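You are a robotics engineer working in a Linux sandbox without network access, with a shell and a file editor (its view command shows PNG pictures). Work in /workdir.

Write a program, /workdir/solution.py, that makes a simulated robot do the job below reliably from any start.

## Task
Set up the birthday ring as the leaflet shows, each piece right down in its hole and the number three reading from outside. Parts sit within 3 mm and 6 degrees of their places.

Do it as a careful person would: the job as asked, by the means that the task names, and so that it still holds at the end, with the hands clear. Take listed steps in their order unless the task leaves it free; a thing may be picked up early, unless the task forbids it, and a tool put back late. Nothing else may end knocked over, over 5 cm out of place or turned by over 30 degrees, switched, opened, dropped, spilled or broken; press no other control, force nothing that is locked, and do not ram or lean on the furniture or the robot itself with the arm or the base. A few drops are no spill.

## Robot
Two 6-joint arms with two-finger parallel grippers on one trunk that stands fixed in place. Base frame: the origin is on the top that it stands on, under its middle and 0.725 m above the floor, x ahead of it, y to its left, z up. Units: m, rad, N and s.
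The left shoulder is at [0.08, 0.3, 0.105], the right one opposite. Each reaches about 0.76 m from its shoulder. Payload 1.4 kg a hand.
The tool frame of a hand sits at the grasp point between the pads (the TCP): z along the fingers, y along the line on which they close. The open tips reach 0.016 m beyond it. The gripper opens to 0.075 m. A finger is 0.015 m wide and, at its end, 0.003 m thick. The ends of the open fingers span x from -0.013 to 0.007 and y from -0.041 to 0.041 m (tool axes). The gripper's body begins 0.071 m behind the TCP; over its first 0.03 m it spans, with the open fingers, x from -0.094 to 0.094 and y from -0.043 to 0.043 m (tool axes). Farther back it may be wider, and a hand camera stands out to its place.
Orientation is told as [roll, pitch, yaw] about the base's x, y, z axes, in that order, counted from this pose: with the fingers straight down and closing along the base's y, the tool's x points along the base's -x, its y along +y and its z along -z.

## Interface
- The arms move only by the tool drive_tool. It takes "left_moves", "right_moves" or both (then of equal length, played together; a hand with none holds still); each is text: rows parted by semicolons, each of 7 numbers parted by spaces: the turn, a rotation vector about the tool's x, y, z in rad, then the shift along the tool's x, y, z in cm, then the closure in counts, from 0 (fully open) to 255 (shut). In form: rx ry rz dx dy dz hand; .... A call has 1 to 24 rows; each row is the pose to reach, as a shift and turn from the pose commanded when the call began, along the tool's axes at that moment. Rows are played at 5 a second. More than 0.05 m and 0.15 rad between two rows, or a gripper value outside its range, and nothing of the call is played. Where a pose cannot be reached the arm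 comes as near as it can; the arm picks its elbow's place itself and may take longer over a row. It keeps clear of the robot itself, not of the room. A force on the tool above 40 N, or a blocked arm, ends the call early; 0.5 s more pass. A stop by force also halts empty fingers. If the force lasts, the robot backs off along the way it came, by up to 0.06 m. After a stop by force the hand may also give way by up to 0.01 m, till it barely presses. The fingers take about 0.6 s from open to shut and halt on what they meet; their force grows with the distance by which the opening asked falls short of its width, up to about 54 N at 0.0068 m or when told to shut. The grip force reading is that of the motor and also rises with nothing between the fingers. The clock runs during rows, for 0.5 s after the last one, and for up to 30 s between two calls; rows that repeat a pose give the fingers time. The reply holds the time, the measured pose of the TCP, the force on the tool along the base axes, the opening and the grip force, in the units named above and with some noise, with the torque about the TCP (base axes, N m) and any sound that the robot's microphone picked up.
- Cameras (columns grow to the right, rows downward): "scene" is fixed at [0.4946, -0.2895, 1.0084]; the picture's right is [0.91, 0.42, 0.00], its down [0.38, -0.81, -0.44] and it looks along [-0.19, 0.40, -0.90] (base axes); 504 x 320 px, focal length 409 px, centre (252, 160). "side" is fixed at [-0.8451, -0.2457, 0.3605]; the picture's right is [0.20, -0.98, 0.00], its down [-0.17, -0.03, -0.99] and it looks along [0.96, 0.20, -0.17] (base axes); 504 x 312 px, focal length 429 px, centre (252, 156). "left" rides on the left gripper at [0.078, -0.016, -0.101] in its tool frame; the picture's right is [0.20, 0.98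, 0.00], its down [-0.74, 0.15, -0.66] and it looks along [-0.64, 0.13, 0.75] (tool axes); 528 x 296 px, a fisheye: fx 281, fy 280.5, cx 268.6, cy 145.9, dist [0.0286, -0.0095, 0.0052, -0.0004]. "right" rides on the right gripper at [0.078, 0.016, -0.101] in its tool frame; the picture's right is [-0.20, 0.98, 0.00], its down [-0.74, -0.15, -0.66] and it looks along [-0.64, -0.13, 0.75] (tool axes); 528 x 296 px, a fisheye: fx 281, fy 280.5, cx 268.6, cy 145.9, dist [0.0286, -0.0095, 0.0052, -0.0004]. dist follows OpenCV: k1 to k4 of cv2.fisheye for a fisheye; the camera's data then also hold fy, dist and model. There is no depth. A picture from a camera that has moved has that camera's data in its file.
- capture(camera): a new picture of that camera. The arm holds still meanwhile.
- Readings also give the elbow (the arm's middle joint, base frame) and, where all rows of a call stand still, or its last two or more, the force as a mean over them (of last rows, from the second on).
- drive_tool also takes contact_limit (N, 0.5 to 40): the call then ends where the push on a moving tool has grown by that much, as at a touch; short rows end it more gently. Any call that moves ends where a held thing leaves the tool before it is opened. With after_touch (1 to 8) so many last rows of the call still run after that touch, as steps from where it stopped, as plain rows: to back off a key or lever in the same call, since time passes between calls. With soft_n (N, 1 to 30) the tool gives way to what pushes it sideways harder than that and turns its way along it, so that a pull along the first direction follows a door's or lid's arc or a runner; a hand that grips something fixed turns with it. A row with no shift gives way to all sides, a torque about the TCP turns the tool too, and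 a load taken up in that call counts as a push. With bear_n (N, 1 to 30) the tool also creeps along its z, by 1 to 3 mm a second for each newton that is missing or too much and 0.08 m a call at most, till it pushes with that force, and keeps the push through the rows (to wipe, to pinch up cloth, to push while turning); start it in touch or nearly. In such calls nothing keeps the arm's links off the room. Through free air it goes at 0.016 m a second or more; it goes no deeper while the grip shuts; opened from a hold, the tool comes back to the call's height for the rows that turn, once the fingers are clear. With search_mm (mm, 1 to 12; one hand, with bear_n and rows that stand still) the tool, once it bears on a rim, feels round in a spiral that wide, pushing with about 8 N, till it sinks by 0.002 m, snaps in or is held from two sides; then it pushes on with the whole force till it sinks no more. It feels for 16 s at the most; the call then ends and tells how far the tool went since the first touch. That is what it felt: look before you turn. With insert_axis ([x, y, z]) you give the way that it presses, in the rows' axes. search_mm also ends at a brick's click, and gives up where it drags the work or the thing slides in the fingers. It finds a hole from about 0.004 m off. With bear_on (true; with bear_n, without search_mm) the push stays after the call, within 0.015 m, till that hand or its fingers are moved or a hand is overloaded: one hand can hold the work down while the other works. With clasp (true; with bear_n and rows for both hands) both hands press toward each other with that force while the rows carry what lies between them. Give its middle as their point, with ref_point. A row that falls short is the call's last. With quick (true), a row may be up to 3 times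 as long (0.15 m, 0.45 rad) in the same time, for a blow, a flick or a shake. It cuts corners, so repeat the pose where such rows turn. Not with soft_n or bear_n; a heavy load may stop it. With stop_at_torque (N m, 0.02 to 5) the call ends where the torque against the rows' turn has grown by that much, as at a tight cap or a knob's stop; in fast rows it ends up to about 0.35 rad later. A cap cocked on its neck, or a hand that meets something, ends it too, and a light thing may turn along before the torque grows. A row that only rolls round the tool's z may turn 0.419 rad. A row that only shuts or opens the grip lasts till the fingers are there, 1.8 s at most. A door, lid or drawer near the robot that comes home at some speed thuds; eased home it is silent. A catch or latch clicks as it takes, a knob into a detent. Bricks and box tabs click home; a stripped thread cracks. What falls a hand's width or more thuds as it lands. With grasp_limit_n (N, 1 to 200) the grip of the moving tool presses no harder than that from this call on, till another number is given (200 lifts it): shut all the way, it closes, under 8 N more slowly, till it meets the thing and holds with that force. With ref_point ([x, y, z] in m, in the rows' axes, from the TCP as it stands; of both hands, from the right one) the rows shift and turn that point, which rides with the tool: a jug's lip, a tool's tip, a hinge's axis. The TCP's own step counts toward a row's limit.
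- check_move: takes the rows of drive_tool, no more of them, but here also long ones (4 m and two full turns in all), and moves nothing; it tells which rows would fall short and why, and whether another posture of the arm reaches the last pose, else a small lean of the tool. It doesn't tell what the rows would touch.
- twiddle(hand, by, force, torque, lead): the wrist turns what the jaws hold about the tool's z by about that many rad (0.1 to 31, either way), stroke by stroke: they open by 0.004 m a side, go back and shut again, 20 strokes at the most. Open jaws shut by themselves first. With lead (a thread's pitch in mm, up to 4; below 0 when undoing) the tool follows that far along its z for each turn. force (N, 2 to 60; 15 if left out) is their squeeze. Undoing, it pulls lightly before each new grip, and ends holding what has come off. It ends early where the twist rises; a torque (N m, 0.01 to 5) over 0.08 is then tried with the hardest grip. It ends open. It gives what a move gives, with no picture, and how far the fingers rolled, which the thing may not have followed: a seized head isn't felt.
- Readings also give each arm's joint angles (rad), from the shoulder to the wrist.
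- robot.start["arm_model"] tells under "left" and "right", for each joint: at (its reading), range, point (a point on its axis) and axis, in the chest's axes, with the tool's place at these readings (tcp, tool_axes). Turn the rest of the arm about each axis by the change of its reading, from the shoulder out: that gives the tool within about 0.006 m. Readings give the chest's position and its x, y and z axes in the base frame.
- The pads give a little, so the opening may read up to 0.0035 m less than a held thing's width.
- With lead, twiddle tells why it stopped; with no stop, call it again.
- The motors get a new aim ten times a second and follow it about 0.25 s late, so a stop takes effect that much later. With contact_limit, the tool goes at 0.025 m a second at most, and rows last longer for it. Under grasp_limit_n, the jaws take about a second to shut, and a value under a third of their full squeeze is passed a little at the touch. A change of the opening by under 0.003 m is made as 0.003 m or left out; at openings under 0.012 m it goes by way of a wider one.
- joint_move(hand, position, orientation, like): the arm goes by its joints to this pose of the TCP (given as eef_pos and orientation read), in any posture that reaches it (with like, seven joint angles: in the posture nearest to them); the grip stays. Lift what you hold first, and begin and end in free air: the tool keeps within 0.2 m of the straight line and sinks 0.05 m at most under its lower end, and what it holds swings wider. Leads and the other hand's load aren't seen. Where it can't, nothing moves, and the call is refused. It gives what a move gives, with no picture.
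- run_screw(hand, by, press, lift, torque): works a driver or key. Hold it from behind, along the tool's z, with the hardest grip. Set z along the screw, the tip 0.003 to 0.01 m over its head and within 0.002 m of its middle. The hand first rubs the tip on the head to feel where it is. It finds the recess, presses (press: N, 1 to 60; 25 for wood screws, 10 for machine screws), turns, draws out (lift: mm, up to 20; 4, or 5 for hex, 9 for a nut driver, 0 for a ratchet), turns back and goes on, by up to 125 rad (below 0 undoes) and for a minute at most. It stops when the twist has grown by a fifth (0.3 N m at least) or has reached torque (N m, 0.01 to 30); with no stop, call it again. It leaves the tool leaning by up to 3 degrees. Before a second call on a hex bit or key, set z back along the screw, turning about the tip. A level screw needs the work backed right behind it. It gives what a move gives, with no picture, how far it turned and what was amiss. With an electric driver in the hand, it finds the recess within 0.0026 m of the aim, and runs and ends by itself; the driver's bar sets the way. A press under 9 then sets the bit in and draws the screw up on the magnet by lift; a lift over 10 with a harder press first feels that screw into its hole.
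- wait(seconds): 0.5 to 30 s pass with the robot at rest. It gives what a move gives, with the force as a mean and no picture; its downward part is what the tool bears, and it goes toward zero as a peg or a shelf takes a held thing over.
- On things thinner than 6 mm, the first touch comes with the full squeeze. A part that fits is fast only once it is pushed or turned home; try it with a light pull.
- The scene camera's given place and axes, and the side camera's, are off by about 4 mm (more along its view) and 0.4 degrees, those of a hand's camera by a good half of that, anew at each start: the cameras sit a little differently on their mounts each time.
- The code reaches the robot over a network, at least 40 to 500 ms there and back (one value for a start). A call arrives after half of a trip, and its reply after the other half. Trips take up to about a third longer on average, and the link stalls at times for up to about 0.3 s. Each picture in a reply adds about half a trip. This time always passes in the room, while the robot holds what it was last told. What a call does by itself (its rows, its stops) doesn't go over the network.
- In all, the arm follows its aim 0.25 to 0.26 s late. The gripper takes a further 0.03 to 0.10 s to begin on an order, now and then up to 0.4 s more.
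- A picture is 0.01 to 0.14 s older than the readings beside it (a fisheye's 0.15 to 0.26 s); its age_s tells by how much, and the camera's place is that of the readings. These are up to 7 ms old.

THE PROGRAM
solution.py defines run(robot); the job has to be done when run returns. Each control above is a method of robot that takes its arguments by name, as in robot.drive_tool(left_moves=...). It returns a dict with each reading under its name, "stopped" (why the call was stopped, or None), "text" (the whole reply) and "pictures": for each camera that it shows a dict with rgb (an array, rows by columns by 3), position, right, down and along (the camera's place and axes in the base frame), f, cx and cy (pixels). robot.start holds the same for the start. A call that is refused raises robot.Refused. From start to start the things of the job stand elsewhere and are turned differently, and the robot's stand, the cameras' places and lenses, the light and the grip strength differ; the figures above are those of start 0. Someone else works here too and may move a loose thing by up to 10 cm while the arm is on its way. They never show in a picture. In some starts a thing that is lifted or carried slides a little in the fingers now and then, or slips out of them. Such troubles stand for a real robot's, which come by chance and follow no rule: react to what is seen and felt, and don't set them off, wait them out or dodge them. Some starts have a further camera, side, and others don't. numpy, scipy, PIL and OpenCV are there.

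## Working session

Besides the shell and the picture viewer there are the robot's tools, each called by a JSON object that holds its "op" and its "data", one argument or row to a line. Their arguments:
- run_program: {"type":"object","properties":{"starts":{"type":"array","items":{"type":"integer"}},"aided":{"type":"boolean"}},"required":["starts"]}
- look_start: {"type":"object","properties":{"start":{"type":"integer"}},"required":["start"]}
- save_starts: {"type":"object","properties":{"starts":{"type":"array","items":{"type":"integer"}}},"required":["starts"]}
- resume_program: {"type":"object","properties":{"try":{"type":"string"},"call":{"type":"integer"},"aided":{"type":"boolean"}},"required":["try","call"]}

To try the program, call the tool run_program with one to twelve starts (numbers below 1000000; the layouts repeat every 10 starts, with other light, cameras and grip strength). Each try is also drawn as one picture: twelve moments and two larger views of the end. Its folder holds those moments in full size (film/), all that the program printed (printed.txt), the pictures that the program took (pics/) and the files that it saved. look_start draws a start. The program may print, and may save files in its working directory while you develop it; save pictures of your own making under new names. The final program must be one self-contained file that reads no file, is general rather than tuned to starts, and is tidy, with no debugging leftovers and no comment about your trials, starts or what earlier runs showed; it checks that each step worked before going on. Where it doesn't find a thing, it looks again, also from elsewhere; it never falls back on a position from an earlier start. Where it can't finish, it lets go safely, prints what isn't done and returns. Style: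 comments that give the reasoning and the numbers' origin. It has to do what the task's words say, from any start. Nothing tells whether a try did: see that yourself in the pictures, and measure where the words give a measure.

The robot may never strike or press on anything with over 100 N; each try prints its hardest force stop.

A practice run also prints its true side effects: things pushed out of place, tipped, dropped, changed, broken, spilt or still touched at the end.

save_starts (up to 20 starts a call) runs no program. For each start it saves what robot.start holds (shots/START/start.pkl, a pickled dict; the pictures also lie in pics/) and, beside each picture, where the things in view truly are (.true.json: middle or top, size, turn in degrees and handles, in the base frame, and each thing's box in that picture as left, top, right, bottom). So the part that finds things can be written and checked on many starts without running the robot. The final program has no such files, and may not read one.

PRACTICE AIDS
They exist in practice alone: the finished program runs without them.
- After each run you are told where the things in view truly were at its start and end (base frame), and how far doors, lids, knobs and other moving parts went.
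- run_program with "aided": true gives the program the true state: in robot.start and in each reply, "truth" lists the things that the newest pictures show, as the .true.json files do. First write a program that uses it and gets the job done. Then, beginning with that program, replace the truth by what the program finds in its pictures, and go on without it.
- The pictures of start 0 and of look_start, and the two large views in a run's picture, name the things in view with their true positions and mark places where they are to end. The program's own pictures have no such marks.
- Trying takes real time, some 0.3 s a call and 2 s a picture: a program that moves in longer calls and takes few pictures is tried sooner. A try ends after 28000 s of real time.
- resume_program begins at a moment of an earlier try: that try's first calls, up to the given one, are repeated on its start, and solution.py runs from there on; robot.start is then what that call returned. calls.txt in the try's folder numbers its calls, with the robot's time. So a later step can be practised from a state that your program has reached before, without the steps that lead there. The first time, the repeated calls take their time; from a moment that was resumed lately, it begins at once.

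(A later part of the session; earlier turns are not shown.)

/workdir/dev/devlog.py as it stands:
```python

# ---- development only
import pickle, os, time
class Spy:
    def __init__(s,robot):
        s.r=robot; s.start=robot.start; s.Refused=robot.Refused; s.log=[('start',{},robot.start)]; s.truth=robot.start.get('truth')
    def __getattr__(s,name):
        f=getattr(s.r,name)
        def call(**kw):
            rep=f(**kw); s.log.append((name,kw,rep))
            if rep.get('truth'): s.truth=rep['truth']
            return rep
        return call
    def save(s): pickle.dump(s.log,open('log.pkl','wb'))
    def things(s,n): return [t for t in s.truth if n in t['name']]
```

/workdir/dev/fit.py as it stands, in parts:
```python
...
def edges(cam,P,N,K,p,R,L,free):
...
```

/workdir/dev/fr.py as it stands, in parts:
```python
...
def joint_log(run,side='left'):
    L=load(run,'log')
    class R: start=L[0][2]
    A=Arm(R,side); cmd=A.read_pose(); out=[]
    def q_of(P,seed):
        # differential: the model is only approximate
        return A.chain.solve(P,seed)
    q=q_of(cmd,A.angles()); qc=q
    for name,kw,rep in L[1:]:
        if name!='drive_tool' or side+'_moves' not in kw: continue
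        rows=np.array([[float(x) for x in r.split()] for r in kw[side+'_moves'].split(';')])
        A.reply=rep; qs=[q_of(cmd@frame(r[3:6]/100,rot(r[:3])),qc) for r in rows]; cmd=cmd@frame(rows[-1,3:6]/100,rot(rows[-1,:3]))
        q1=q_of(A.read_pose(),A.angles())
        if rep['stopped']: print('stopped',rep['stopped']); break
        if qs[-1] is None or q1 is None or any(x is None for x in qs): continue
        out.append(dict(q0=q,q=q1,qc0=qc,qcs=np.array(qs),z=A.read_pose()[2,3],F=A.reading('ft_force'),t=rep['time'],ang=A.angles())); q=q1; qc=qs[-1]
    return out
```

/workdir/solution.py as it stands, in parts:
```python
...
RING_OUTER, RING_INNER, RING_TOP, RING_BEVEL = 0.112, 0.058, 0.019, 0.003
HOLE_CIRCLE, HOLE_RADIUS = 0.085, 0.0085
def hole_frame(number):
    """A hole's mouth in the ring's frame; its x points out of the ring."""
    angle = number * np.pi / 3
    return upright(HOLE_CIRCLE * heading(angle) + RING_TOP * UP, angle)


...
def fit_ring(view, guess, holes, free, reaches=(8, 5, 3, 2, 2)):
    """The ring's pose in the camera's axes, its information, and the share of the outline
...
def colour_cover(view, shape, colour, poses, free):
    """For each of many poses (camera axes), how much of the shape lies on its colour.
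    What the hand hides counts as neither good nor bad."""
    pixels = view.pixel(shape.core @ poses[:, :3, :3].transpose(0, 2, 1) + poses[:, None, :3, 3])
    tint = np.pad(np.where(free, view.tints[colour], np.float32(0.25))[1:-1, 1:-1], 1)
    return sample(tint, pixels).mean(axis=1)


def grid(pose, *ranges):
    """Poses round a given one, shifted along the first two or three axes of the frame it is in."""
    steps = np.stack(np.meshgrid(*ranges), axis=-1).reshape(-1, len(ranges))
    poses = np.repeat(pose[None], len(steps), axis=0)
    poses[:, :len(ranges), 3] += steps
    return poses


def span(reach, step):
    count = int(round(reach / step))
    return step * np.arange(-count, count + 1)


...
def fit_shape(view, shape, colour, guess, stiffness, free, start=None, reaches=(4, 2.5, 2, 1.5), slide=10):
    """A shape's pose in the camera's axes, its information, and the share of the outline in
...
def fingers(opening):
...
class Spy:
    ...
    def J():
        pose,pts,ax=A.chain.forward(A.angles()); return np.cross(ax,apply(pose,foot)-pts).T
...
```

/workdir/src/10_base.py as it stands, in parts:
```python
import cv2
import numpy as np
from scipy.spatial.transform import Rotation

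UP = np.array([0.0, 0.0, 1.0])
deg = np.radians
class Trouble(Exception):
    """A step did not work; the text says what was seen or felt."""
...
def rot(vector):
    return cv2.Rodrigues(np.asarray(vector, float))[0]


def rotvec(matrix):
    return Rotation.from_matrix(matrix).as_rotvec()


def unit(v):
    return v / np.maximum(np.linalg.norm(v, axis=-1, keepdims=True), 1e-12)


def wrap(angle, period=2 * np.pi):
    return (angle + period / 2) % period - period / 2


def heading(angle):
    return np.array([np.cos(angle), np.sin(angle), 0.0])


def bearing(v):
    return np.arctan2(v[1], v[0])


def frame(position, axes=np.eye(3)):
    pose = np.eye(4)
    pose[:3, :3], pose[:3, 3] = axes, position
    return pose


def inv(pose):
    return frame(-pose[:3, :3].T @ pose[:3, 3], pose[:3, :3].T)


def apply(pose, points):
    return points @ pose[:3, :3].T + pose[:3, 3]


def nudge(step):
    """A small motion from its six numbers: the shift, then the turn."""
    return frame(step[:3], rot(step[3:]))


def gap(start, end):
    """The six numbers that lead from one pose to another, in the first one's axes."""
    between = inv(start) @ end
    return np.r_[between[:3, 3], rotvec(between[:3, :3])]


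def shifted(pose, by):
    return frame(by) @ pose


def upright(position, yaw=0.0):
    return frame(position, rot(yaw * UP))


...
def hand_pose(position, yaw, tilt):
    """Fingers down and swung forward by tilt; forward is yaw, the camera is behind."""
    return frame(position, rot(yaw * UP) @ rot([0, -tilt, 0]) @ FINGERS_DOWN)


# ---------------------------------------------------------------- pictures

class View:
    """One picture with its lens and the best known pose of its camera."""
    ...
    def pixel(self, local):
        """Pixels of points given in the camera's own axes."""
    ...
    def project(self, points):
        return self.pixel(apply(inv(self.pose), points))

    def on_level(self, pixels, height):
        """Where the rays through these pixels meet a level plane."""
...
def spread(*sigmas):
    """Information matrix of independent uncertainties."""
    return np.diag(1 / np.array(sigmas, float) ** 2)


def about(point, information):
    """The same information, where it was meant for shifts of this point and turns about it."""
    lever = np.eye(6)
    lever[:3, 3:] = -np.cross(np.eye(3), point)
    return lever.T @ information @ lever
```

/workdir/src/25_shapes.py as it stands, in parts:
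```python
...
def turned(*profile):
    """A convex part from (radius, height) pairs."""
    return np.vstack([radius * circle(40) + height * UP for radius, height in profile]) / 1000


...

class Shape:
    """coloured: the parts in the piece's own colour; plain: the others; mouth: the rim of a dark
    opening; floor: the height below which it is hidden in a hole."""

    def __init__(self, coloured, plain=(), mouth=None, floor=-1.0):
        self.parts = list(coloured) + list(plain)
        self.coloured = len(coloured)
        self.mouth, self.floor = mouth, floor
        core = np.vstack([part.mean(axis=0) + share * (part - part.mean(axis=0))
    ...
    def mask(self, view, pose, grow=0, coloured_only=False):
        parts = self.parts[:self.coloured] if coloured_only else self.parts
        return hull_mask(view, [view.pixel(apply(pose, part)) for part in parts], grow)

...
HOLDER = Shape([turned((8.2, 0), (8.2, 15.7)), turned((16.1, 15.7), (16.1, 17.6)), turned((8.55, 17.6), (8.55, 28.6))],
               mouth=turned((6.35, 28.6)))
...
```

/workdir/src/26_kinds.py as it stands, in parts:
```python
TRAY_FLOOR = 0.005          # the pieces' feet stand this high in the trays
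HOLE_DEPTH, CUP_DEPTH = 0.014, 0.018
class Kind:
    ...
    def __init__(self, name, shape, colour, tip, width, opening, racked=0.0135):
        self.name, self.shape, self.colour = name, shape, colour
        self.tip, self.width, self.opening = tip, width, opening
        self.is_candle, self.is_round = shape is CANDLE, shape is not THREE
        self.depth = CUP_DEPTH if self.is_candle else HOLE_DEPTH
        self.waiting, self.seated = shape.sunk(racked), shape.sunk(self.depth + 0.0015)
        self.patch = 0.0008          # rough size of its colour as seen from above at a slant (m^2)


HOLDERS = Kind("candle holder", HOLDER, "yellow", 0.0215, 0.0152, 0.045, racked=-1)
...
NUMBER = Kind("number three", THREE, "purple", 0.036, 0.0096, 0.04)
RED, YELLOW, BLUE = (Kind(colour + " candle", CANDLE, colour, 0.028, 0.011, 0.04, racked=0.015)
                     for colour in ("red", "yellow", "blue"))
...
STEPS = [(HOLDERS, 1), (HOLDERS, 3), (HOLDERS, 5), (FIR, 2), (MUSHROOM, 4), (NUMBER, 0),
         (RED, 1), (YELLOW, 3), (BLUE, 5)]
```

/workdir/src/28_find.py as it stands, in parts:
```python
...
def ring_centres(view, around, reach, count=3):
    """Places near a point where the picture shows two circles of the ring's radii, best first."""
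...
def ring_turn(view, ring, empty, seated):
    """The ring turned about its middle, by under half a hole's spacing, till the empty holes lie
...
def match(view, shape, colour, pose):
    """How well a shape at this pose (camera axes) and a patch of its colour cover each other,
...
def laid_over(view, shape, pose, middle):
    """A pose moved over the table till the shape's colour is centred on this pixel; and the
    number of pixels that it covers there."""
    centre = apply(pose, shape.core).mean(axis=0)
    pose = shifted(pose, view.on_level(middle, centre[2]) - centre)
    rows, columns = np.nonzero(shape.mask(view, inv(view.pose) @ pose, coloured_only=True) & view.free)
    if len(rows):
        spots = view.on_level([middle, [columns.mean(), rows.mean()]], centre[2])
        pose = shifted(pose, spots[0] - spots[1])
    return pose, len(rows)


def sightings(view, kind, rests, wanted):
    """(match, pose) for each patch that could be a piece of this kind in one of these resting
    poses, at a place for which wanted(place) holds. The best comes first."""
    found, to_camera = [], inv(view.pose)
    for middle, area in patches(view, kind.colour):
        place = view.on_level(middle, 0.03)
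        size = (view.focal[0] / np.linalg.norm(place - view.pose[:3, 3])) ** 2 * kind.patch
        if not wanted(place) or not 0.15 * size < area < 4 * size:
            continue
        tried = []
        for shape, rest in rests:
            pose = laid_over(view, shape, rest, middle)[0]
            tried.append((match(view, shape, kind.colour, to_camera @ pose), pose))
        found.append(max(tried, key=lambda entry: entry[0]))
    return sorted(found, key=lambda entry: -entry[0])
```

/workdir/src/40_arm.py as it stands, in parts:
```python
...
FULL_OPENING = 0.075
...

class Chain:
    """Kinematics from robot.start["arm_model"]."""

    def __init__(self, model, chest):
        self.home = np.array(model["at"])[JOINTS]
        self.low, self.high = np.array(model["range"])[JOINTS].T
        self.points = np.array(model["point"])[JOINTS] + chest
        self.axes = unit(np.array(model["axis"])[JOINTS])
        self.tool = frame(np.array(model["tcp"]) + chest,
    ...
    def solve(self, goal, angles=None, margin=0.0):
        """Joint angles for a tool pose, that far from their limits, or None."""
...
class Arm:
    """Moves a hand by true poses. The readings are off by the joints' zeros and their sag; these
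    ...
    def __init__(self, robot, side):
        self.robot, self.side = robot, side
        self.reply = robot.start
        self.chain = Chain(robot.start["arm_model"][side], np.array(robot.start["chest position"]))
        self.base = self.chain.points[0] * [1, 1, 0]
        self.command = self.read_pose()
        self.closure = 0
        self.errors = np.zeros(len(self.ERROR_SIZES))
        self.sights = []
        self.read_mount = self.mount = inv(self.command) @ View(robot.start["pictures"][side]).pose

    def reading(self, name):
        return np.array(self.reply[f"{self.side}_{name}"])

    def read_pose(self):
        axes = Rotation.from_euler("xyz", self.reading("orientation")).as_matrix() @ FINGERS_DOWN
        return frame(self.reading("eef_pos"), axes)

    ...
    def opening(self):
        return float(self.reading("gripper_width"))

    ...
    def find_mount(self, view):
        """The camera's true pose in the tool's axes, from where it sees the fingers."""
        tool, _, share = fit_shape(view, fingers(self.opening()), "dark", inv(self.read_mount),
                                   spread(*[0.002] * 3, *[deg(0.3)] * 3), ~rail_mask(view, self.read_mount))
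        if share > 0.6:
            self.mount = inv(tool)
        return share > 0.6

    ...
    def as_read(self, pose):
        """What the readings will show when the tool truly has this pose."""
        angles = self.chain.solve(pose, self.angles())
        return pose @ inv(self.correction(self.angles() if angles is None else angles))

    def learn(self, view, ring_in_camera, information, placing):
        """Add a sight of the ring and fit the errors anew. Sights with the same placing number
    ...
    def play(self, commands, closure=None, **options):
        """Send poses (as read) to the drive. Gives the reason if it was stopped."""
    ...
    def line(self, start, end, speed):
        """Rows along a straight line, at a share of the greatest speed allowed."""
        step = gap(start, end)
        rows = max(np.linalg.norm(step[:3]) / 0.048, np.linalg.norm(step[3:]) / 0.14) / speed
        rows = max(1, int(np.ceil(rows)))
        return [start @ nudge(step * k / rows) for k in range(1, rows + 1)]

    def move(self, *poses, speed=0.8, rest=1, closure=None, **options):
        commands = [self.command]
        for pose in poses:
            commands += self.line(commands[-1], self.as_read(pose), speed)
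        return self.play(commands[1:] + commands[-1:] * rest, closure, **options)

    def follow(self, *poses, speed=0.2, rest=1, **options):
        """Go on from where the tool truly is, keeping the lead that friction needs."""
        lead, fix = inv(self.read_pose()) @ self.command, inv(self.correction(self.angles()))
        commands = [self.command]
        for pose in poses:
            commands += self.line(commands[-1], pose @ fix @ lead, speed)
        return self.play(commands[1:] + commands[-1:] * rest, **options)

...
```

View /workdir/v/a.png

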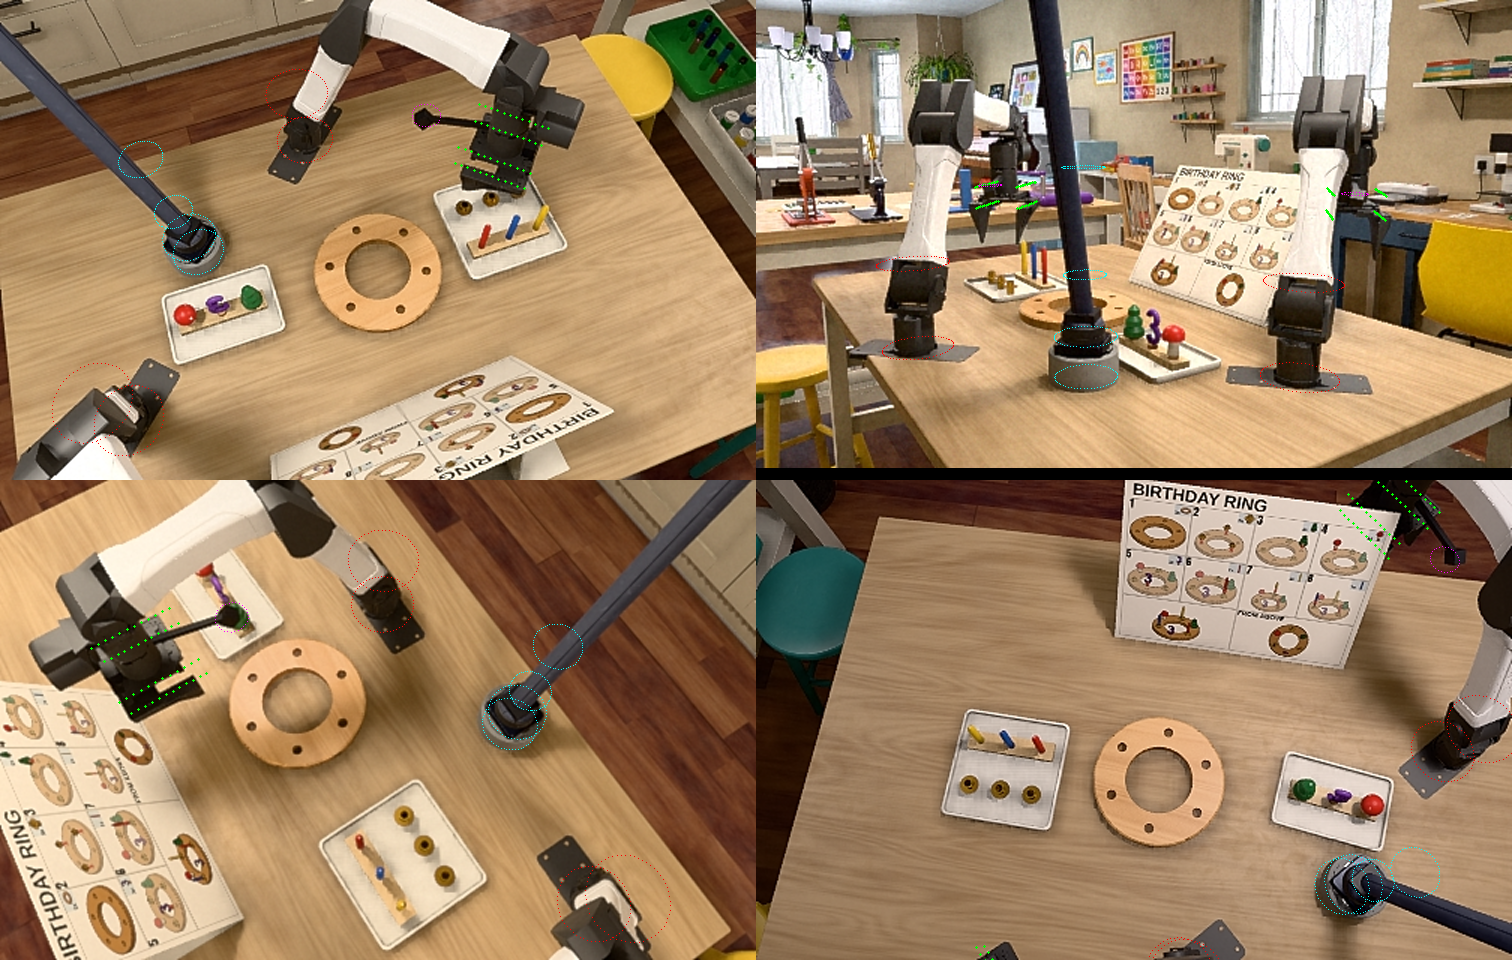

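```bash
cd /workdir && python3 - <<'E'
import re
p='src/10_base.py'; s=open(p).read()
s=s.replace("import cv2\nimport numpy as np\nfrom scipy.spatial.transform import Rotation","from itertools import product\n\nimport cv2\nimport numpy as np\nfrom scipy.spatial import ConvexHull, cKDTree\nfrom scipy.spatial.transform import Rotation")
open(p,'w').write(s)
p='src/25_shapes.py'; s=open(p).read()
s=s.replace('''class Shape:''','''def box(*limits):
    return np.array(list(product(*limits))) / 1000


def skin(parts, spacing=0.006):
    """Points all over the surfaces of convex parts."""
    found = []
    for part in parts:
        faces = ConvexHull(part).equations
        axes = [np.arange(low, high + spacing, spacing) for low, high in zip(part.min(axis=0), part.max(axis=0))]
        lattice = np.stack(np.meshgrid(*axes), axis=-1).reshape(-1, 3)
        outside = lattice @ faces[:, :3].T + faces[:, 3]
        nearest, outside = outside.argmax(axis=1), outside.max(axis=1)
        found.append((lattice - outside[:, None] * faces[nearest, :3])[np.abs(outside) < 0.6 * spacing])
    return np.vstack(found)


class Shape:''')
open(p,'w').write(s)
p='src/26_kinds.py'; s=open(p).read()
s=s.replace("        self.patch = 0.0008          # rough size of its colour as seen from above at a slant (m^2)\n","        self.skin = skin(shape.parts)\n        self.foot_radius = 0.0062 if self.is_candle else 0.0082\n")
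s=s.replace("CANDLE, colour, 0.028,","CANDLE, colour, 0.032,")
open(p,'w').write(s)
p='src/28_find.py'; s=open(p).read()
s=s.replace("""        size = (view.focal[0] / np.linalg.norm(place - view.pose[:3, 3])) ** 2 * kind.patch
        if not wanted(place) or not 0.15 * size < area < 4 * size:
""","""        # Every piece shows about 8 square centimetres of its colour; glare may leave little of it.
        size = 8e-4 * (view.focal[0] / np.linalg.norm(place - view.pose[:3, 3])) ** 2
        if not wanted(place) or not 0.1 * size < area < 4 * size:
""")
s=s.replace('''    """A pose moved over the table till the shape's colour is centred on this pixel; and the
    number of pixels that it covers there."""''','''    """A pose moved over the table till the shape's colour is centred on this pixel."""''').replace("    return pose, len(rows)\n","    return pose\n").replace("laid_over(view, shape, rest, middle)[0]","laid_over(view, shape, rest, middle)")
open(p,'w').write(s)

p='src/40_arm.py'; s=open(p).read()
i=s.index("    def follow(self")
s=s[:i]+'''    def take_lead(self):
        """Note how far the command is ahead of the tool, which weight and friction hold back."""
        read = self.read_pose()
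        self.lead = self.command[:3, 3] - read[:3, 3], frame([0, 0, 0], read[:3, :3].T @ self.command[:3, :3])

    def trace(self, poses, **options):
        """One row for each true pose, with the lead last noted."""
        return self.play([shifted(self.as_read(pose) @ self.lead[1], self.lead[0]) for pose in poses], **options)

    def follow(self, goal, speed=0.1, **options):
        """Go on from where the tool truly is."""
        self.take_lead()
        return self.trace(self.line(self.pose(), goal, speed) + [goal], **options)

    def grip(self, opening, **options):
        return self.play([self.command] * 3, closure_for(opening), **options)

    def radial(self, position):
        return bearing(position[:3] - self.base)

    def distance(self, position):
        return np.linalg.norm((position[:3] - self.base)[:2])

    def reaches(self, pose):
        """With 1 cm to spare for what the camera will find, and 5 degrees in every joint."""
        spare = 0.01 * (heading(self.radial(pose[:3, 3])) + UP)
        return all(self.chain.solve(at, margin=deg(5)) is not None for at in (pose, shifted(pose, spare)))

    def within_reach(self, pose):
        """The pose with the fingers swung outward as little as will do: that adds to the reach."""
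        axis = np.cross(heading(self.radial(pose[:3, 3])), UP)
        for swing in deg(np.r_[0:61:5]):
            swung = frame(pose[:3, 3], rot(swing * axis) @ pose[:3, :3])
            if self.reaches(swung):
                return swung
        return pose

    def route(self, goal, height):
        """Poses that lead up, round the arm's foot at this height, and down to the goal."""
        ends = []
        for pose in (self.pose(), goal):
            top = self.within_reach(shifted(pose, max(0.0, height - pose[2, 3]) * UP))
            angle = self.radial(top[:3, 3])
            ends.append((angle, upright(-rot(-angle * UP) @ self.base, -angle) @ top))
        (first_angle, first), (last_angle, last) = ends
        # The wrist can't roll through the far side, so the hand's own turn goes by way of radial.
        first_yaw, last_yaw = (bearing(np.cross(pose[:3, 1], UP)) for pose in (first, last))
        first_axes, last_axes = rot(-first_yaw * UP) @ first[:3, :3], rot(-last_yaw * UP) @ last[:3, :3]
        count = 1 + int(max(abs(last_angle - first_angle), abs(last_yaw - first_yaw)) / deg(12))
        poses = []
        for share in np.linspace(0, 1, count + 1):
            axes = (rot((first_yaw + share * (last_yaw - first_yaw)) * UP) @ first_axes
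                    @ rot(share * rotvec(first_axes.T @ last_axes)))
            local = frame(first[:3, 3] + share * (last[:3, 3] - first[:3, 3]), axes)
            poses.append(self.within_reach(upright(self.base, first_angle + share * (last_angle - first_angle)) @ local))
        return poses + [goal]

    def skin(self, opening):
        """Points all over the hand (tool axes): fingers, body and camera."""
        body = box((-94, 40), (-45, 45), (-71, -130))
        camera = apply(self.mount, box((-18, 18), (-18, 18), (-32, 2)))
        return np.vstack([skin(fingers(opening).parts), skin([body, camera], 0.01)])
'''
s=s.replace('''class Chain:''','''def closure_for(opening):
    return int(round(255 * (1 - min(opening, FULL_OPENING) / FULL_OPENING)))


class Chain:''')
s=s.replace("        self.closure = 0\n","        self.closure, self.lead = 0, None\n")
open(p,'w').write(s)
E
cat > src/45_plan.py <<'E'


# ---------------------------------------------------------------- choosing how to reach

FINGERTIP = np.array([0.0, 0.0, 0.016])
# The robot's mast stands on the base frame's origin; each arm has a foot of its own.
MAST = skin([turned((52, 0), (52, 50), (38, 90)), turned((22, 90), (22, 400))], 0.01)
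ARM_FOOT = skin([turned((55, 0), (55, 300))], 0.01)
TURNS = deg(np.r_[-110:111:10])          # of the hand from radial; the wrist rolls 118 degrees each way
LEAN = deg(13)


def grasp(kind, tilt):
    """The tool in the frame of an upright piece, forward along its x. The fingers pinch with
    their last few millimetres, and their back edges just pass the axis, so the camera sees it."""
    hand = hand_pose([0, 0, 0], 0, tilt)
    return shifted(hand, kind.tip * UP - apply(hand, FINGERTIP) + [0.002 + 0.005 * np.tan(tilt), 0, 0])


def crowding(arm, hand, poses, target, obstacles):
    """A cost that grows as the hand at these poses, or its camera's line of sight to the target,
    comes near other things; zero with 15 mm to spare."""
    points = np.vstack([apply(pose, hand) for pose in poses])
    eye = (poses[0] @ arm.mount)[:3, 3]
    sight = target + np.linspace(0.1, 1, 25)[:, None] * (eye - target)
    near_hand, near_sight = (min(0.015, obstacles.query(at, distance_upper_bound=0.015)[0].min())
                             for at in (points, sight))
    return ((0.015 - near_hand) / 0.003) ** 3 + ((0.015 - near_sight) / 0.005) ** 2


def best(arm, options):
    """Of (cost, poses, choice), the cheapest that the arm reaches: (cost, choice), or None."""
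    for cost, poses, choice in sorted(options, key=lambda option: option[0]):
        if all(arm.reaches(pose) for pose in poses):
            return cost, choice
    return None


def awkward(arm, pose):
    """A mild liking for a hand that points along its arm."""
    return (wrap(bearing(np.cross(pose[:3, 1], UP)) - arm.radial(pose[:3, 3])) / deg(50)) ** 2


def viewpoint(arm, place, obstacles, turn=0.0, tilt=deg(15), height=0.15):
    """A pose, as like the wished one as may be, from which the hand camera sees a place on the
    table clear of the fingers: 24 degrees off the tool's axis, where their tips lie at 34."""
    hand, options = arm.skin(FULL_OPENING), []
    for turned_by, tilted in product(TURNS[1::2], deg([0, 5, 15, 25, 35])):
        yaw = arm.radial(place) + turned_by
        pose = hand_pose(height * UP, yaw, tilted)
        eye = (pose @ arm.mount)[:3, 3]
        pose = shifted(pose, (place - eye) * [1, 1, 0] - eye[2] * np.tan(tilted + deg(24)) * heading(yaw))
        cost = ((turned_by - turn) / deg(30)) ** 2 + ((tilted - tilt) / deg(12)) ** 2
        near = min(0.04, obstacles.query(apply(pose, hand), distance_upper_bound=0.04)[0].min())
        options.append((cost + ((0.04 - near) / 0.008) ** 3, [pose], pose))
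    found = best(arm, options)
    return None if found is None or found[0] > 40 else found[1]


def plan_pick(arm, kind, piece, tilt, obstacles, sides=(0, np.pi)):
    """(cost, the piece's pose turned so that its x is the hand's forward). The three is taken by
    its faces, so the hand has to point along it, one way or the other."""
    hand, options = arm.skin(kind.opening), []
    place = piece[:3, 3]
    for yaw in arm.radial(place) + TURNS if kind.is_round else bearing(piece[:, 0]) + np.array(sides):
        pose = upright(place, yaw) @ grasp(kind, tilt)
        cost = crowding(arm, hand, [pose, shifted(pose, 0.025 * UP)], place + 0.015 * UP, obstacles)
        options.append((cost + awkward(arm, pose), [pose, shifted(pose, 0.035 * UP)], yaw))
    return best(arm, options)


def leaning(mouth, spin, offset, angle=0.0):
    """A piece's pose with its foot at an offset from a mouth, leaning so that the foot's high
    side is toward the mouth's x, and spun about its own axis."""
    return mouth @ frame(offset, rot([0, -angle, 0]) @ rot(spin * UP))


def plan_place(arm, kind, held, hole, obstacles, sides=(0, np.pi)):
    """(cost, (the mouth's yaw, the piece's spin)) for a held piece and a hole's frame. The piece
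    leans toward the camera or away from it; the three has to end facing out of the ring."""
    hand, options = arm.skin(kind.width + 0.02), []
    place = hole[:3, 3]
    ahead = bearing(np.cross(inv(held)[:3, 1], UP))          # the hand's forward, in the piece's axes
    for yaw in arm.radial(place) + TURNS - ahead if kind.is_round else [bearing(hole[:, 0]) + np.pi / 2]:
        for side in sides:
            mouth, spin = upright(place, yaw + ahead + side), -ahead - side
            poses = [leaning(mouth, spin, height * UP, angle) @ inv(held)
                     for height, angle in ((0, LEAN), (-kind.depth, 0), (0.025, LEAN))]
            cost = crowding(arm, hand, poses[:2], place, obstacles) + awkward(arm, poses[1])
            options.append((cost, poses, (bearing(mouth[:, 0]), spin)))
    return best(arm, options)
E
cat > src/50_job.py <<'E'


# ---------------------------------------------------------------- the job

# A seated candle with its wick is the tallest thing on the table, 0.115 m. The arm sags up to 1 cm.
CARRY_HEIGHT = 0.135
# How well a piece's pose is known before a fit (m, rad), where it stands loose.
STANDING = spread(0.008, 0.008, 0.004, deg(1.5), deg(1.5), deg(15))


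def seat(kind, hole):
    """Where a piece belongs, in the ring's frame."""
    depth = HOLE_DEPTH + (CUP_DEPTH - HOLDER.height if kind.is_candle else 0)
    return hole_frame(hole) @ upright(-depth * UP, np.pi / 2)


class Job:
    def __init__(self, robot):
        self.robot = robot
        self.arms = [Arm(robot, side) for side in ("left", "right")]
        self.arm = None
        self.ring, self.placing = None, 0
        self.done = []              # the steps (kind, hole) whose piece is in the ring
        self.loose = []             # (kind, pose) of the others, as a hand camera last saw them
        self.kind = self.held = None            # what the hand holds, and its pose in the tool's axes
        self.mouth = self.spin = self.cup = None

    # ---- what is where

    def seated(self):
        return [(kind, seat(kind, hole)) for kind, hole in self.done]

    def empty_holes(self):
        return sorted(set(range(6)) - {hole for _, hole in self.done})

    def obstacles(self, but=None):
        """Everything that the hand has to keep clear of, but for what stands at one place."""
        things = self.loose + [(kind, self.ring @ pose) for kind, pose in self.seated()]
        clouds = [apply(pose, kind.skin) for kind, pose in things
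                  if but is None or np.linalg.norm((pose[:3, 3] - but)[:2]) > 0.015]
        clouds += [MAST] + [ARM_FOOT + arm.base for arm in self.arms]
        clouds += [apply(arm.pose(), arm.skin(FULL_OPENING)) for arm in self.arms if arm is not self.arm]
        return cKDTree(np.vstack(clouds))

    def in_range(self, place):
        return place[0] > -0.1 and any(0.12 < arm.distance(place) < 0.62 for arm in self.arms)

    def in_ring(self, kind, place):
        """Is this the place of a piece of that colour which is seated already?"""
        return any(other.colour == kind.colour and np.linalg.norm(((self.ring @ pose)[:3, 3] - place)[:2]) < 0.02
                   for other, pose in self.seated())

    def look(self):
        view = self.arm.look()
        if self.held is not None:
            view.fingers_free = view.free
            view.free = view.free & ~self.kind.shape.mask(view, inv(self.arm.mount) @ self.held, 3)
        return view

    def scene(self):
        return View(self.robot.capture(camera="scene")["pictures"]["scene"])

    def ring_fit(self, view, guess, reaches=(8, 5, 3, 2, 2)):
        pose, free = inv(view.pose) @ guess, view.free.copy()
        for kind, place in self.seated():
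            free &= ~kind.seated.mask(view, pose @ place, 4)
        return fit_ring(view, pose, self.empty_holes(), free, reaches)

    def ring_in(self, view, around, reach):
        """The fit of the ring in a picture, or None. A true one has over half its outline on edges."""
        yaw = 0.0 if self.ring is None else bearing(self.ring[:, 0])
        for centre in ring_centres(view, around, reach):
            guess, score = ring_turn(view, upright(centre, yaw), self.empty_holes(), self.seated())
            fit = self.ring_fit(view, guess, (8, 5, 3, 2, 2) if view.fisheye else (3, 2, 2))
            if score > 0.45 and fit[2] > 0.55:
                return fit
        return None

    def ring_from_afar(self):
        """Find the ring with the scene camera; if an arm hides it, with the arms out of the way."""
        for aside in ([], self.arms[:1], self.arms[1:]):
            for arm in aside:
                self.park(arm)
            view = self.scene()
            fit = self.ring_in(view, [0.3, 0], 0.6)
            if fit:
                ring = view.pose @ fit[0]
                self.ring = upright(view.on_level(view.project(apply(ring, RING_TOP * UP)), RING_TOP) * [1, 1, 0],
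                                    bearing(ring[:, 0]))
                self.placing += 1
                return
        raise Trouble("the ring is not to be seen")

    def sight_ring(self, view):
        """Find the ring in a hand's picture and learn from it. Gives how far it was from where
        it was thought to be, or None."""
        fit = self.ring_in(view, self.ring[:3, 3], 0.13)
        if fit is None:
            return None
        off = gap(self.ring, view.pose @ fit[0])
        # Once the arm is calibrated, more than 3 mm means that the ring itself has moved.
        if np.linalg.norm(off[:2]) > (0.003 if len(self.arm.sights) >= 4 else 0.035):
            self.placing += 1
        self.ring = self.arm.learn(view, fit[0], fit[1], self.placing)
        return np.linalg.norm(off[:2]) + HOLE_CIRCLE * abs(off[5])

    def view_ring(self, **wish):
        """Look at the whole ring with the working hand."""
        for attempt in range(3):
            if self.go_look(self.ring[:3, 3], **wish) and self.sight_ring(view := self.look()) is not None:
                return view
            self.ring_from_afar()
            wish["turn"] = deg(40) * (-1) ** attempt
        raise Trouble("the hand's camera does not find the ring")

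    def take_stock(self, view):
        """Note the loose pieces that a hand's picture shows, and give them."""
        seen = []
        for kind in dict(STEPS):
            wanted = sum(step[0] is kind for step in STEPS if step not in self.done)
            rests = [(kind.waiting, upright(TRAY_FLOOR * UP, yaw))
                     for yaw in ([0] if kind.is_round else deg(np.r_[0:360:20]))]
            found = []
            for likeness, pose in sightings(view, kind, rests, self.in_range)[:6] if wanted else []:
                if likeness < 0.15:
                    break
                local, _, share = fit_shape(view, kind.waiting, kind.colour, inv(view.pose) @ pose, STANDING, view.free)
                pose = view.pose @ local
                # True pieces have 0.7 of their outline and more on edges, look-alikes under 0.6.
                if (share > 0.66 and match(view, kind.waiting, kind.colour, local) > 0.2
                        and not self.in_ring(kind, pose[:3, 3])
                        and all(np.linalg.norm(pose[:3, 3] - other[:3, 3]) > 0.02 for other in found)):
                    found.append(pose)
            found = found[:wanted]
            earlier = [pose for other, pose in self.loose if other is kind
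                       and all(np.linalg.norm(pose[:3, 3] - new[:3, 3]) > 0.02 for new in found)]
            self.loose = [entry for entry in self.loose if entry[0] is not kind]
            self.loose += [(kind, pose) for pose in (found + earlier)[:wanted]]
            seen += [(kind, pose) for pose in found]
        return seen

    def places_to_search(self, kind):
        """Where it was last seen, what looks like it from afar, then all round the ring."""
        known = [pose[:3, 3] for other, pose in self.loose if other is kind]
        for place in sorted(known, key=self.arm.distance):
            yield place, 0.0
        view = self.scene()
        # The small pieces hardly show from afar, but they share a tray with the red and blue candles.
        for other in [kind] + [BLUE, RED] * (kind.is_candle or kind is HOLDERS):
            rests = [(other.waiting, upright(TRAY_FLOOR * UP))]
            near = sightings(view, other, rests, lambda at: self.in_range(at) and not self.in_ring(other, at)
                             and np.linalg.norm(at - self.ring[:3, 3]) < 0.5)
            for likeness, pose in near[:2]:
                if likeness > 0.3:
                    yield pose[:3, 3], 0.0
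                    known.append(pose[:3, 3])
        for place, turn in product(known, deg([50, -50])):
            yield place, turn
        for turn in deg([0, 30, -30, 60, -60]):
            yield self.arm.base + 0.4 * heading(self.arm.radial(self.ring[:3, 3]) + turn), 0.0

    def find(self, kind):
        """Look with a hand's camera till it shows a piece of this kind; gives the nearest one."""
        for place, turn in self.places_to_search(kind):
            self.use_arm(place, self.ring[:3, 3])
            if self.go_look(place, turn=turn):
                found = [pose for other, pose in self.take_stock(self.look()) if other is kind]
                if found:
                    return min(found, key=lambda pose: self.arm.distance(pose[:3, 3]))
        raise Trouble(f"no {kind.name} is to be seen")

    # ---- getting about

    def travel(self, goal, opening=None):
        hang = FINGERTIP[2] + (0 if self.held is None else self.kind.tip)
        closure = None if opening is None else closure_for(opening)
        self.check(self.arm.move(*self.arm.route(goal, CARRY_HEIGHT + hang), rest=2, closure=closure))

    def check(self, stopped):
        if stopped:
            raise Trouble(f"the arm was stopped: {stopped}")

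    def go_look(self, place, **wish):
        pose = viewpoint(self.arm, place, self.obstacles(), **wish)
        if pose is not None:
            self.travel(pose, None if self.held is not None else FULL_OPENING)
        return pose is not None

    def park(self, arm):
        """Draw an arm in and swing it to its own side."""
        outward = np.sign(arm.base[1]) * deg(35)
        goal = hand_pose(arm.base + 0.26 * heading(outward) + 0.19 * UP, outward, deg(15))
        self.check(arm.move(*arm.route(goal, goal[2, 3])))

    def use_arm(self, *places):
        """Work with the arm that is nearer to these places; keep the same one while it reaches."""
        def stretch(arm):
            return max(arm.distance(place) for place in places)

        if self.arm is None or stretch(self.arm) > 0.55:
            self.arm = min(self.arms, key=stretch)
        for arm in self.arms:
            hand = arm.pose()[:3, 3]
            if arm is not self.arm and any(np.linalg.norm((hand - place)[:2]) < 0.22 for place in places):
                self.park(arm)
        if not self.arm.sights:
            self.calibrate()

    def calibrate(self):
        """Four sights of the ring, from postures as unlike as may be, tell the joints' errors."""
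        self.go_look(self.ring[:3, 3])
        self.arm.find_mount(self.arm.look())
        for turn, tilt in ((0, 15), (-60, 5), (50, 15), (0, 0)):
            self.view_ring(turn=deg(turn), tilt=deg(tilt))

    def find_front(self):
        """Number the holes from the front: that is the side from which the three reads in its rack."""
        three = self.find(NUMBER)
        # Seen edge on, it could be taken for its mirror image: look at it from its face or back.
        turn = wrap(bearing(three[:, 1]) - self.arm.radial(three[:3, 3]), np.pi)
        if abs(turn) > deg(50) and self.go_look(three[:3, 3], turn=turn):
            three = next((pose for kind, pose in self.take_stock(self.look()) if kind is NUMBER), three)
        holes = np.round(wrap(bearing(-three[:, 1]) - bearing(self.ring[:, 0])) / (np.pi / 3))
        self.ring = self.ring @ upright([0, 0, 0], holes * np.pi / 3)
        self.placing += 1

    # ---- taking a piece

    def mouth_of(self, kind, hole):
        return self.ring @ hole_frame(hole) @ frame((HOLDER.height - HOLE_DEPTH) * kind.is_candle * UP)

    def plan(self, kind, piece, hole):
        """The hand's yaw and tilt for taking a piece, such that it can also be put in its hole."""
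        mouth = self.mouth_of(kind, hole)
        round_piece, round_hole = self.obstacles(but=piece[:3, 3]), self.obstacles(but=mouth[:3, 3])
        plans = []
        for tilt, side in product(deg([10, 15, 20, 25, 30]), [0] if kind.is_round else [0, np.pi]):
            pick = plan_pick(self.arm, kind, piece, tilt, round_piece, [side])
            held = inv(grasp(kind, tilt)) @ upright([0, 0, 0], side)
            place = pick and plan_place(self.arm, kind, held, mouth, round_hole, SIDES)
            if place:
                plans.append((pick[0] + place[0] + ((tilt - deg(15)) / deg(7)) ** 2, pick[1], tilt))
        if not plans:
            raise Trouble(f"the {kind.name} or its hole is out of reach")
        return min(plans)[1:]

    def pick(self, kind, piece, hole):
        """Come down on a piece in stages, looking at it anew from each; then lift it."""
        arm = self.arm
        yaw, tilt = self.plan(kind, piece, hole)
        # The three keeps its own axes; a round piece takes those of the hand.
        side = upright([0, 0, 0], 0 if kind.is_round else np.pi * round(wrap(yaw - bearing(piece[:, 0])) / np.pi))
        hand = side @ grasp(kind, tilt)
        piece = upright(piece[:3, 3], yaw) @ side
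        above = shifted(piece @ hand, (kind.shape.height + 0.012 - kind.tip).clip(0.04) * UP - 0.015 * heading(yaw))
        self.travel(arm.within_reach(above), kind.opening)
        for height in (0.022, 0, 0, 0, None):
            view = self.look()
            guesses = inv(view.pose) @ grid(piece, span(0.012, 0.001), span(0.012, 0.001))
            cover = colour_cover(view, kind.waiting, kind.colour, guesses, view.free)
            start = guesses[np.argmax(cover)] if height else None
            local, _, share = fit_shape(view, kind.waiting, kind.colour, inv(view.pose) @ piece, STANDING, view.free, start)
            if share < 0.55:
                raise Trouble(f"the {kind.name} is no longer where it was")
            seen = view.pose @ local
            piece = upright(seen[:3, 3], bearing((piece if kind.is_round else seen)[:, 0]))
            off = gap(piece @ hand, arm.pose())
            self.note("pick", kind.name, share, piece[:3, 3] * 1e3, off[:3] * 1e3, np.degrees(off[3:]))
            if np.all(np.abs(off[:3]) < [0.002, 0.0018, 0.0018]) or height is None:
                break
            if height:
                self.check(arm.move(shifted(piece @ hand, (height + 0.01) * UP), speed=0.3))
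            if np.linalg.norm(off[:3]) > 0.01:
                self.check(arm.follow(shifted(piece @ hand, (height + 0.005) * UP)))
            self.check(arm.follow(shifted(piece @ hand, height * UP)))
        held = inv(arm.pose()) @ seen @ upright([0, 0, 0], bearing(piece[:, 0]) - bearing(seen[:, 0]))
        arm.grip(0)
        if abs(arm.opening() - kind.width) > 0.004:
            width = arm.opening()
            arm.grip(kind.opening)
            raise Trouble(f"the grip on the {kind.name} reads {width:.4f} m")
        held[1, 3] -= apply(held, kind.tip * UP)[1]          # the fingers have centred it
        self.loose = [entry for entry in self.loose if np.linalg.norm(entry[1][:3, 3] - piece[:3, 3]) > 0.02]
        self.kind, self.held = kind, held
        self.draw_out()

    def draw_out(self):
        """Lift straight out of a hole, in steps so that the tool's drift is taken back each time."""
        start = self.arm.pose()
        for height in (0.008, 0.016, 0.035):
            self.check(self.arm.follow(shifted(start, height * UP), speed=0.1 if height < 0.02 else 0.2))

    def sight_held(self, view):
        """Measure how the piece lies in the fingers: it may have slid or turned between them."""
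        kind, to_camera = self.kind, inv(self.arm.mount)
        pinch = apply(inv(self.held), FINGERTIP)
        stiffness = about(pinch, spread(0.0015, 0.0007, 0.0015, deg(2), deg(3), deg(2)))
        local, _, share = fit_shape(view, kind.shape, kind.colour, to_camera @ self.held, stiffness, view.fingers_free)
        moved = gap(self.held, self.arm.mount @ local)
        self.note("held", round(share, 2), moved[:3] * 1e3, np.degrees(moved[3:]), self.arm.opening() * 1e3)
        if share < 0.5 or self.arm.opening() < kind.width - 0.006:
            raise Trouble(f"the {kind.name} is not in the fingers as it should be")
        self.held = self.arm.mount @ local
        view.free = view.fingers_free & ~kind.shape.mask(view, local, 3)

    # ---- putting it in

    def over(self, offset, angle=0.0, twist=0.0):
        """The tool's pose with the held piece's foot at this offset from the mouth."""
        return leaning(self.mouth, self.spin + twist, offset, angle) @ inv(self.held)

    def foot(self):
        return (inv(self.mouth) @ self.arm.pose() @ self.held)[:3, 3]

    def carry(self, hole):
        """Bring the held piece over its hole, following the ring if it has been moved."""
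        for _ in range(4):
            mouth = self.mouth_of(self.kind, hole)
            plan = plan_place(self.arm, self.kind, self.held, mouth, self.obstacles(but=mouth[:3, 3]), SIDES)
            if plan is None:
                raise Trouble(f"the hole for the {self.kind.name} is out of reach")
            self.mouth, self.spin = upright(mouth[:3, 3], plan[1][0]), plan[1][1]
            self.note("place plan", plan[0], np.degrees(wrap(plan[1][0] + self.spin - self.arm.radial(mouth[:3, 3]))), np.degrees(self.spin))
            # From a little way back, the camera sees more of the ring.
            above = self.over((CARRY_HEIGHT - 0.02 - mouth[2, 3]) * UP)
            self.travel(self.arm.within_reach(shifted(above, -0.05 * unit(np.cross(above[:3, 1], UP)))))
            view = self.look()
            self.sight_held(view)
            moved = self.sight_ring(view)
            self.note("ring moved", moved)
            if moved is None:
                self.view_ring(height=CARRY_HEIGHT + FINGERTIP[2] + self.kind.tip)
            elif moved < 0.012:
                self.aim_at(self.mouth_of(self.kind, hole))
                return
        raise Trouble("the ring does not stay in sight")

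    def aim_at(self, mouth):
        """Take a newly measured mouth, keeping the way that the piece is to lean and face."""
        yaw = bearing(self.mouth[:, 0]) if self.kind.is_round else bearing(mouth[:, 0]) + np.pi / 2 - self.spin
        self.mouth = mouth @ upright([0, 0, 0], yaw - bearing(mouth[:, 0]))

    def sight_mouth(self, view, hole):
        """Measure the mouth in a close picture: from the ring, and for a candle from its holder."""
        guess = inv(view.pose) @ self.ring
        local, information, share = self.ring_fit(view, self.ring)
        known = spread(0.003, 0.003, 0.0015, deg(0.4), deg(0.4), deg(2))
        local = guess @ nudge(np.linalg.solve(information + known, information @ gap(guess, local)))
        mouth, cup_share = local @ hole_frame(hole), 1.0
        if self.kind.is_candle:
            stiffness = spread(0.0015, 0.0015, 0.0005, deg(1), deg(1), 0.01)
            holder, _, cup_share = fit_shape(view, HOLDERS.seated, "yellow", mouth @ frame(-HOLE_DEPTH * UP),
                                             stiffness, view.free, slide=6)
            mouth = frame(apply(holder, HOLDER.height * UP), mouth[:3, :3])
        before = self.mouth
        self.ring = view.pose @ local
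        self.aim_at(view.pose @ mouth)
        self.note("mouth", round(share, 2), round(cup_share, 2), gap(before, self.mouth)[:3] * 1e3, "foot", self.foot() * 1e3)
        if min(share, cup_share) < 0.45:
            raise Trouble("the hole is not where it was")

    def steer(self, aim):
        """Bring the foot to a point. Each move ends some tenths of a millimetre off, by chance,
        so small steps go on till one ends well."""
        for count in range(16):
            error = aim - self.foot()
            if np.all(np.abs(error) < np.array([0.0005, 0.0004, 0.0008]) * (1 + count / 16)):
                break
            self.check(self.arm.play([shifted(self.arm.command, self.mouth[:3, :3] @ (0.6 * error).clip(-0.0008, 0.0008))]))
        self.note("steer", count, self.foot() * 1e3)

    def hover(self, hole, aim, angle):
        arm, low = self.arm, self.kind.foot_radius * np.sin(angle)
        self.check(arm.move(self.over(aim + 0.03 * UP, angle), speed=0.5))
        self.check(arm.move(self.over(aim + 0.018 * UP, angle), speed=0.15, rest=2))
        view = self.look()
        self.sight_held(view)
        self.sight_mouth(view, hole)
        for height in (0.008, 0.003):
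            self.check(arm.follow(self.over(aim + (low + height) * UP, angle), speed=0.08))
        self.sight_mouth(self.look(), hole)
        self.steer(aim + (low + 0.0012) * UP)

    def work_in(self, aim, angle, press=0.003, slide=0.005, twist=deg(7)):
        """Press the leaning foot on the mouth, draw its low edge against the wall and set the
        piece upright, twisting to and fro so that it doesn't stick."""
        arm = self.arm
        arm.take_lead()
        start = self.foot()
        arm.trace([self.over(start + (share * (-press - start[2])) * UP, angle) for share in (0.3, 0.6, 1, 1)])
        self.note(" pressed", self.foot() * 1e3)
        swing = [1, 1, -1, -1]
        pressed = start * [1, 1, 0] - press * UP
        arm.trace([self.over(pressed + share * np.array([-slide, 0, -0.002]), angle, twist * swing[k % 4] / 2 * (k < 11))
                   for k, share in enumerate(np.linspace(0, 1, 12))])
        self.note(" slid", self.foot() * 1e3)
        pressed += [-slide, 0, -0.002]
        end = np.array([start[0] - aim[0] - 0.001, start[1], -press - 0.006])
        arm.trace([self.over(pressed + share ** 2 * (end - pressed), angle * (1 - share), twist * swing[k % 4] / 2 * (k < 11))
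                   for k, share in enumerate(np.linspace(0, 1, 12))])
        self.note(" upright", self.foot() * 1e3, arm.reading("ft_force"))
        if self.foot()[2] > -0.0035:
            return False
        deep = np.r_[end[:2], -self.kind.depth - 0.005]
        arm.trace([self.over(end + min(1, share) * (deep - end), 0, twist * swing[k % 4] / 2 * (k < 8))
                   for k, share in enumerate(np.linspace(0, 1.3, 10))])
        self.note(" home", self.foot() * 1e3, arm.reading("ft_force"))
        return self.foot()[2] < -self.kind.depth + 0.002

    def ease(self):
        """Stop pressing."""
        self.arm.play([self.arm.read_pose()] * 2)

    def insert(self, hole):
        for along, across in AIMS:
            aim = np.array([along, across, 0]) / 1000
            self.hover(hole, aim, LEAN)
            if self.work_in(aim, LEAN):
                return
            self.ease()
            self.draw_out()
        raise Trouble(f"the {self.kind.name} does not go into its hole")

    def release(self):
        self.ease()
        self.arm.grip(self.kind.width + 0.02)
        kind, piece = self.kind, self.arm.pose() @ self.held
        self.kind = self.held = None
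        start = self.arm.pose()
        self.check(self.arm.follow(shifted(start, 0.015 * UP)))
        self.check(self.arm.follow(self.arm.within_reach(shifted(start, (kind.shape.height - kind.tip + 0.015).clip(0.04) * UP)), speed=0.3))
        return piece

    def fault(self, view, ring, kind, hole):
        """How a piece in the ring lies off its seat (six numbers), or None if it isn't seen there."""
        stiffness = spread(0.001, 0.001, 0.005, deg(2), deg(2), deg(10))
        local, _, share = fit_shape(view, kind.seated, kind.colour, ring @ seat(kind, hole), stiffness, view.free)
        off = gap(ring @ seat(kind, hole), local)
        self.note("seat", kind.name, round(share, 2), off[:3] * 1e3, np.degrees(off[3:]))
        return off if share > 0.55 else None

    def place(self, kind, hole):
        piece = self.find(kind)
        self.use_arm(piece[:3, 3], self.mouth_of(kind, hole)[:3, 3])
        self.pick(kind, piece, hole)
        self.carry(hole)
        self.insert(hole)
        self.release()
        self.done.append((kind, hole))
        view = self.look()
        self.fault(view, self.ring_fit(view, self.ring)[0], kind, hole)

    def note(self, *things):
        pass

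    def work(self):
        self.ring_from_afar()
        self.use_arm(self.ring[:3, 3])
        self.find_front()
        for kind, hole in STEPS:
            for attempt in range(3):
                try:
                    self.place(kind, hole)
                    break
                except Trouble as trouble:
                    print(trouble)
                    if self.held is not None:
                        raise
        view = self.view_ring()
        for kind, hole in self.done:
            self.fault(view, self.ring_fit(view, self.ring)[0], kind, hole)
        self.park(self.arm)


AIMS = [(1.2, 0), (1.2, 0), (2.2, 0), (1.2, 1), (1.2, -1), (0.2, 0), (2.2, 1), (2.2, -1)]
SIDES = (0, np.pi)
E
cat > dev/main.py <<'E'

class DevJob(Job):
    notes=[]
    def note(self,*things):
        print('%5.0f'%self.arm.reply.get('time',0),*[round(float(t),4) if isinstance(t,(float,np.floating)) else t for t in things])
    def look(self):
        v=Job.look(self); import inspect
        self.notes.append(dict(tag=inspect.stack()[1].function,call=len(self.robot.log)-1,pose=v.pose,mount=self.arm.mount,opening=self.arm.opening(),held=self.held,kind=self.kind and self.kind.name,ring=self.ring,done=[(k.name,h) for k,h in self.done],loose=[(k.name,p) for k,p in self.loose],side=self.arm.side))
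        print('      pic',len(self.notes)-1,self.notes[-1]['tag'],'call',len(self.robot.log)-1)
        return v
def run(robot):
    np.set_printoptions(precision=1,suppress=True,linewidth=190)
    S=Spy(robot); J=JOB(S)
    try: J.work()
    except Trouble as t: print('TROUBLE',t)
    finally:
        S.save(); pickle.dump(J.notes,open('notes.pkl','wb'))
JOB=DevJob
E
cat src/*.py dev/devlog.py dev/main.py > solution.py; python3 -c "
import time; t=time.time(); import solution; print(time.time()-t)"; sed -n 1,12p runs/008_start1/calls.txt
```

```text
0.5466241836547852
1 1.4 s drive_tool
2 3.5 s drive_tool
3 3.6 s capture
4 6.7 s drive_tool
5 6.8 s capture
6 11.2 s drive_tool
7 11.3 s capture
8 14.1 s drive_tool
9 14.2 s capture
10 14.3 s capture
11 15.7 s drive_tool
12 18.5 s drive_tool
```

```bash
cd /workdir && wc -l src/*.py solution.py && tail -5 solution.py && python3 -c "import solution"
```

```text
   216 src/10_base.py
    66 src/20_ring.py
   101 src/25_shapes.py
    30 src/26_kinds.py
    90 src/27_fit.py
    96 src/28_find.py
    26 src/30_hand.py
   243 src/40_arm.py
    91 src/45_plan.py
   476 src/50_job.py
  1468 solution.py
  2903 total
    try: J.work()
    except Trouble as t: print('TROUBLE',t)
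    finally:
        S.save(); pickle.dump(J.notes,open('notes.pkl','wb'))
JOB=DevJob
```

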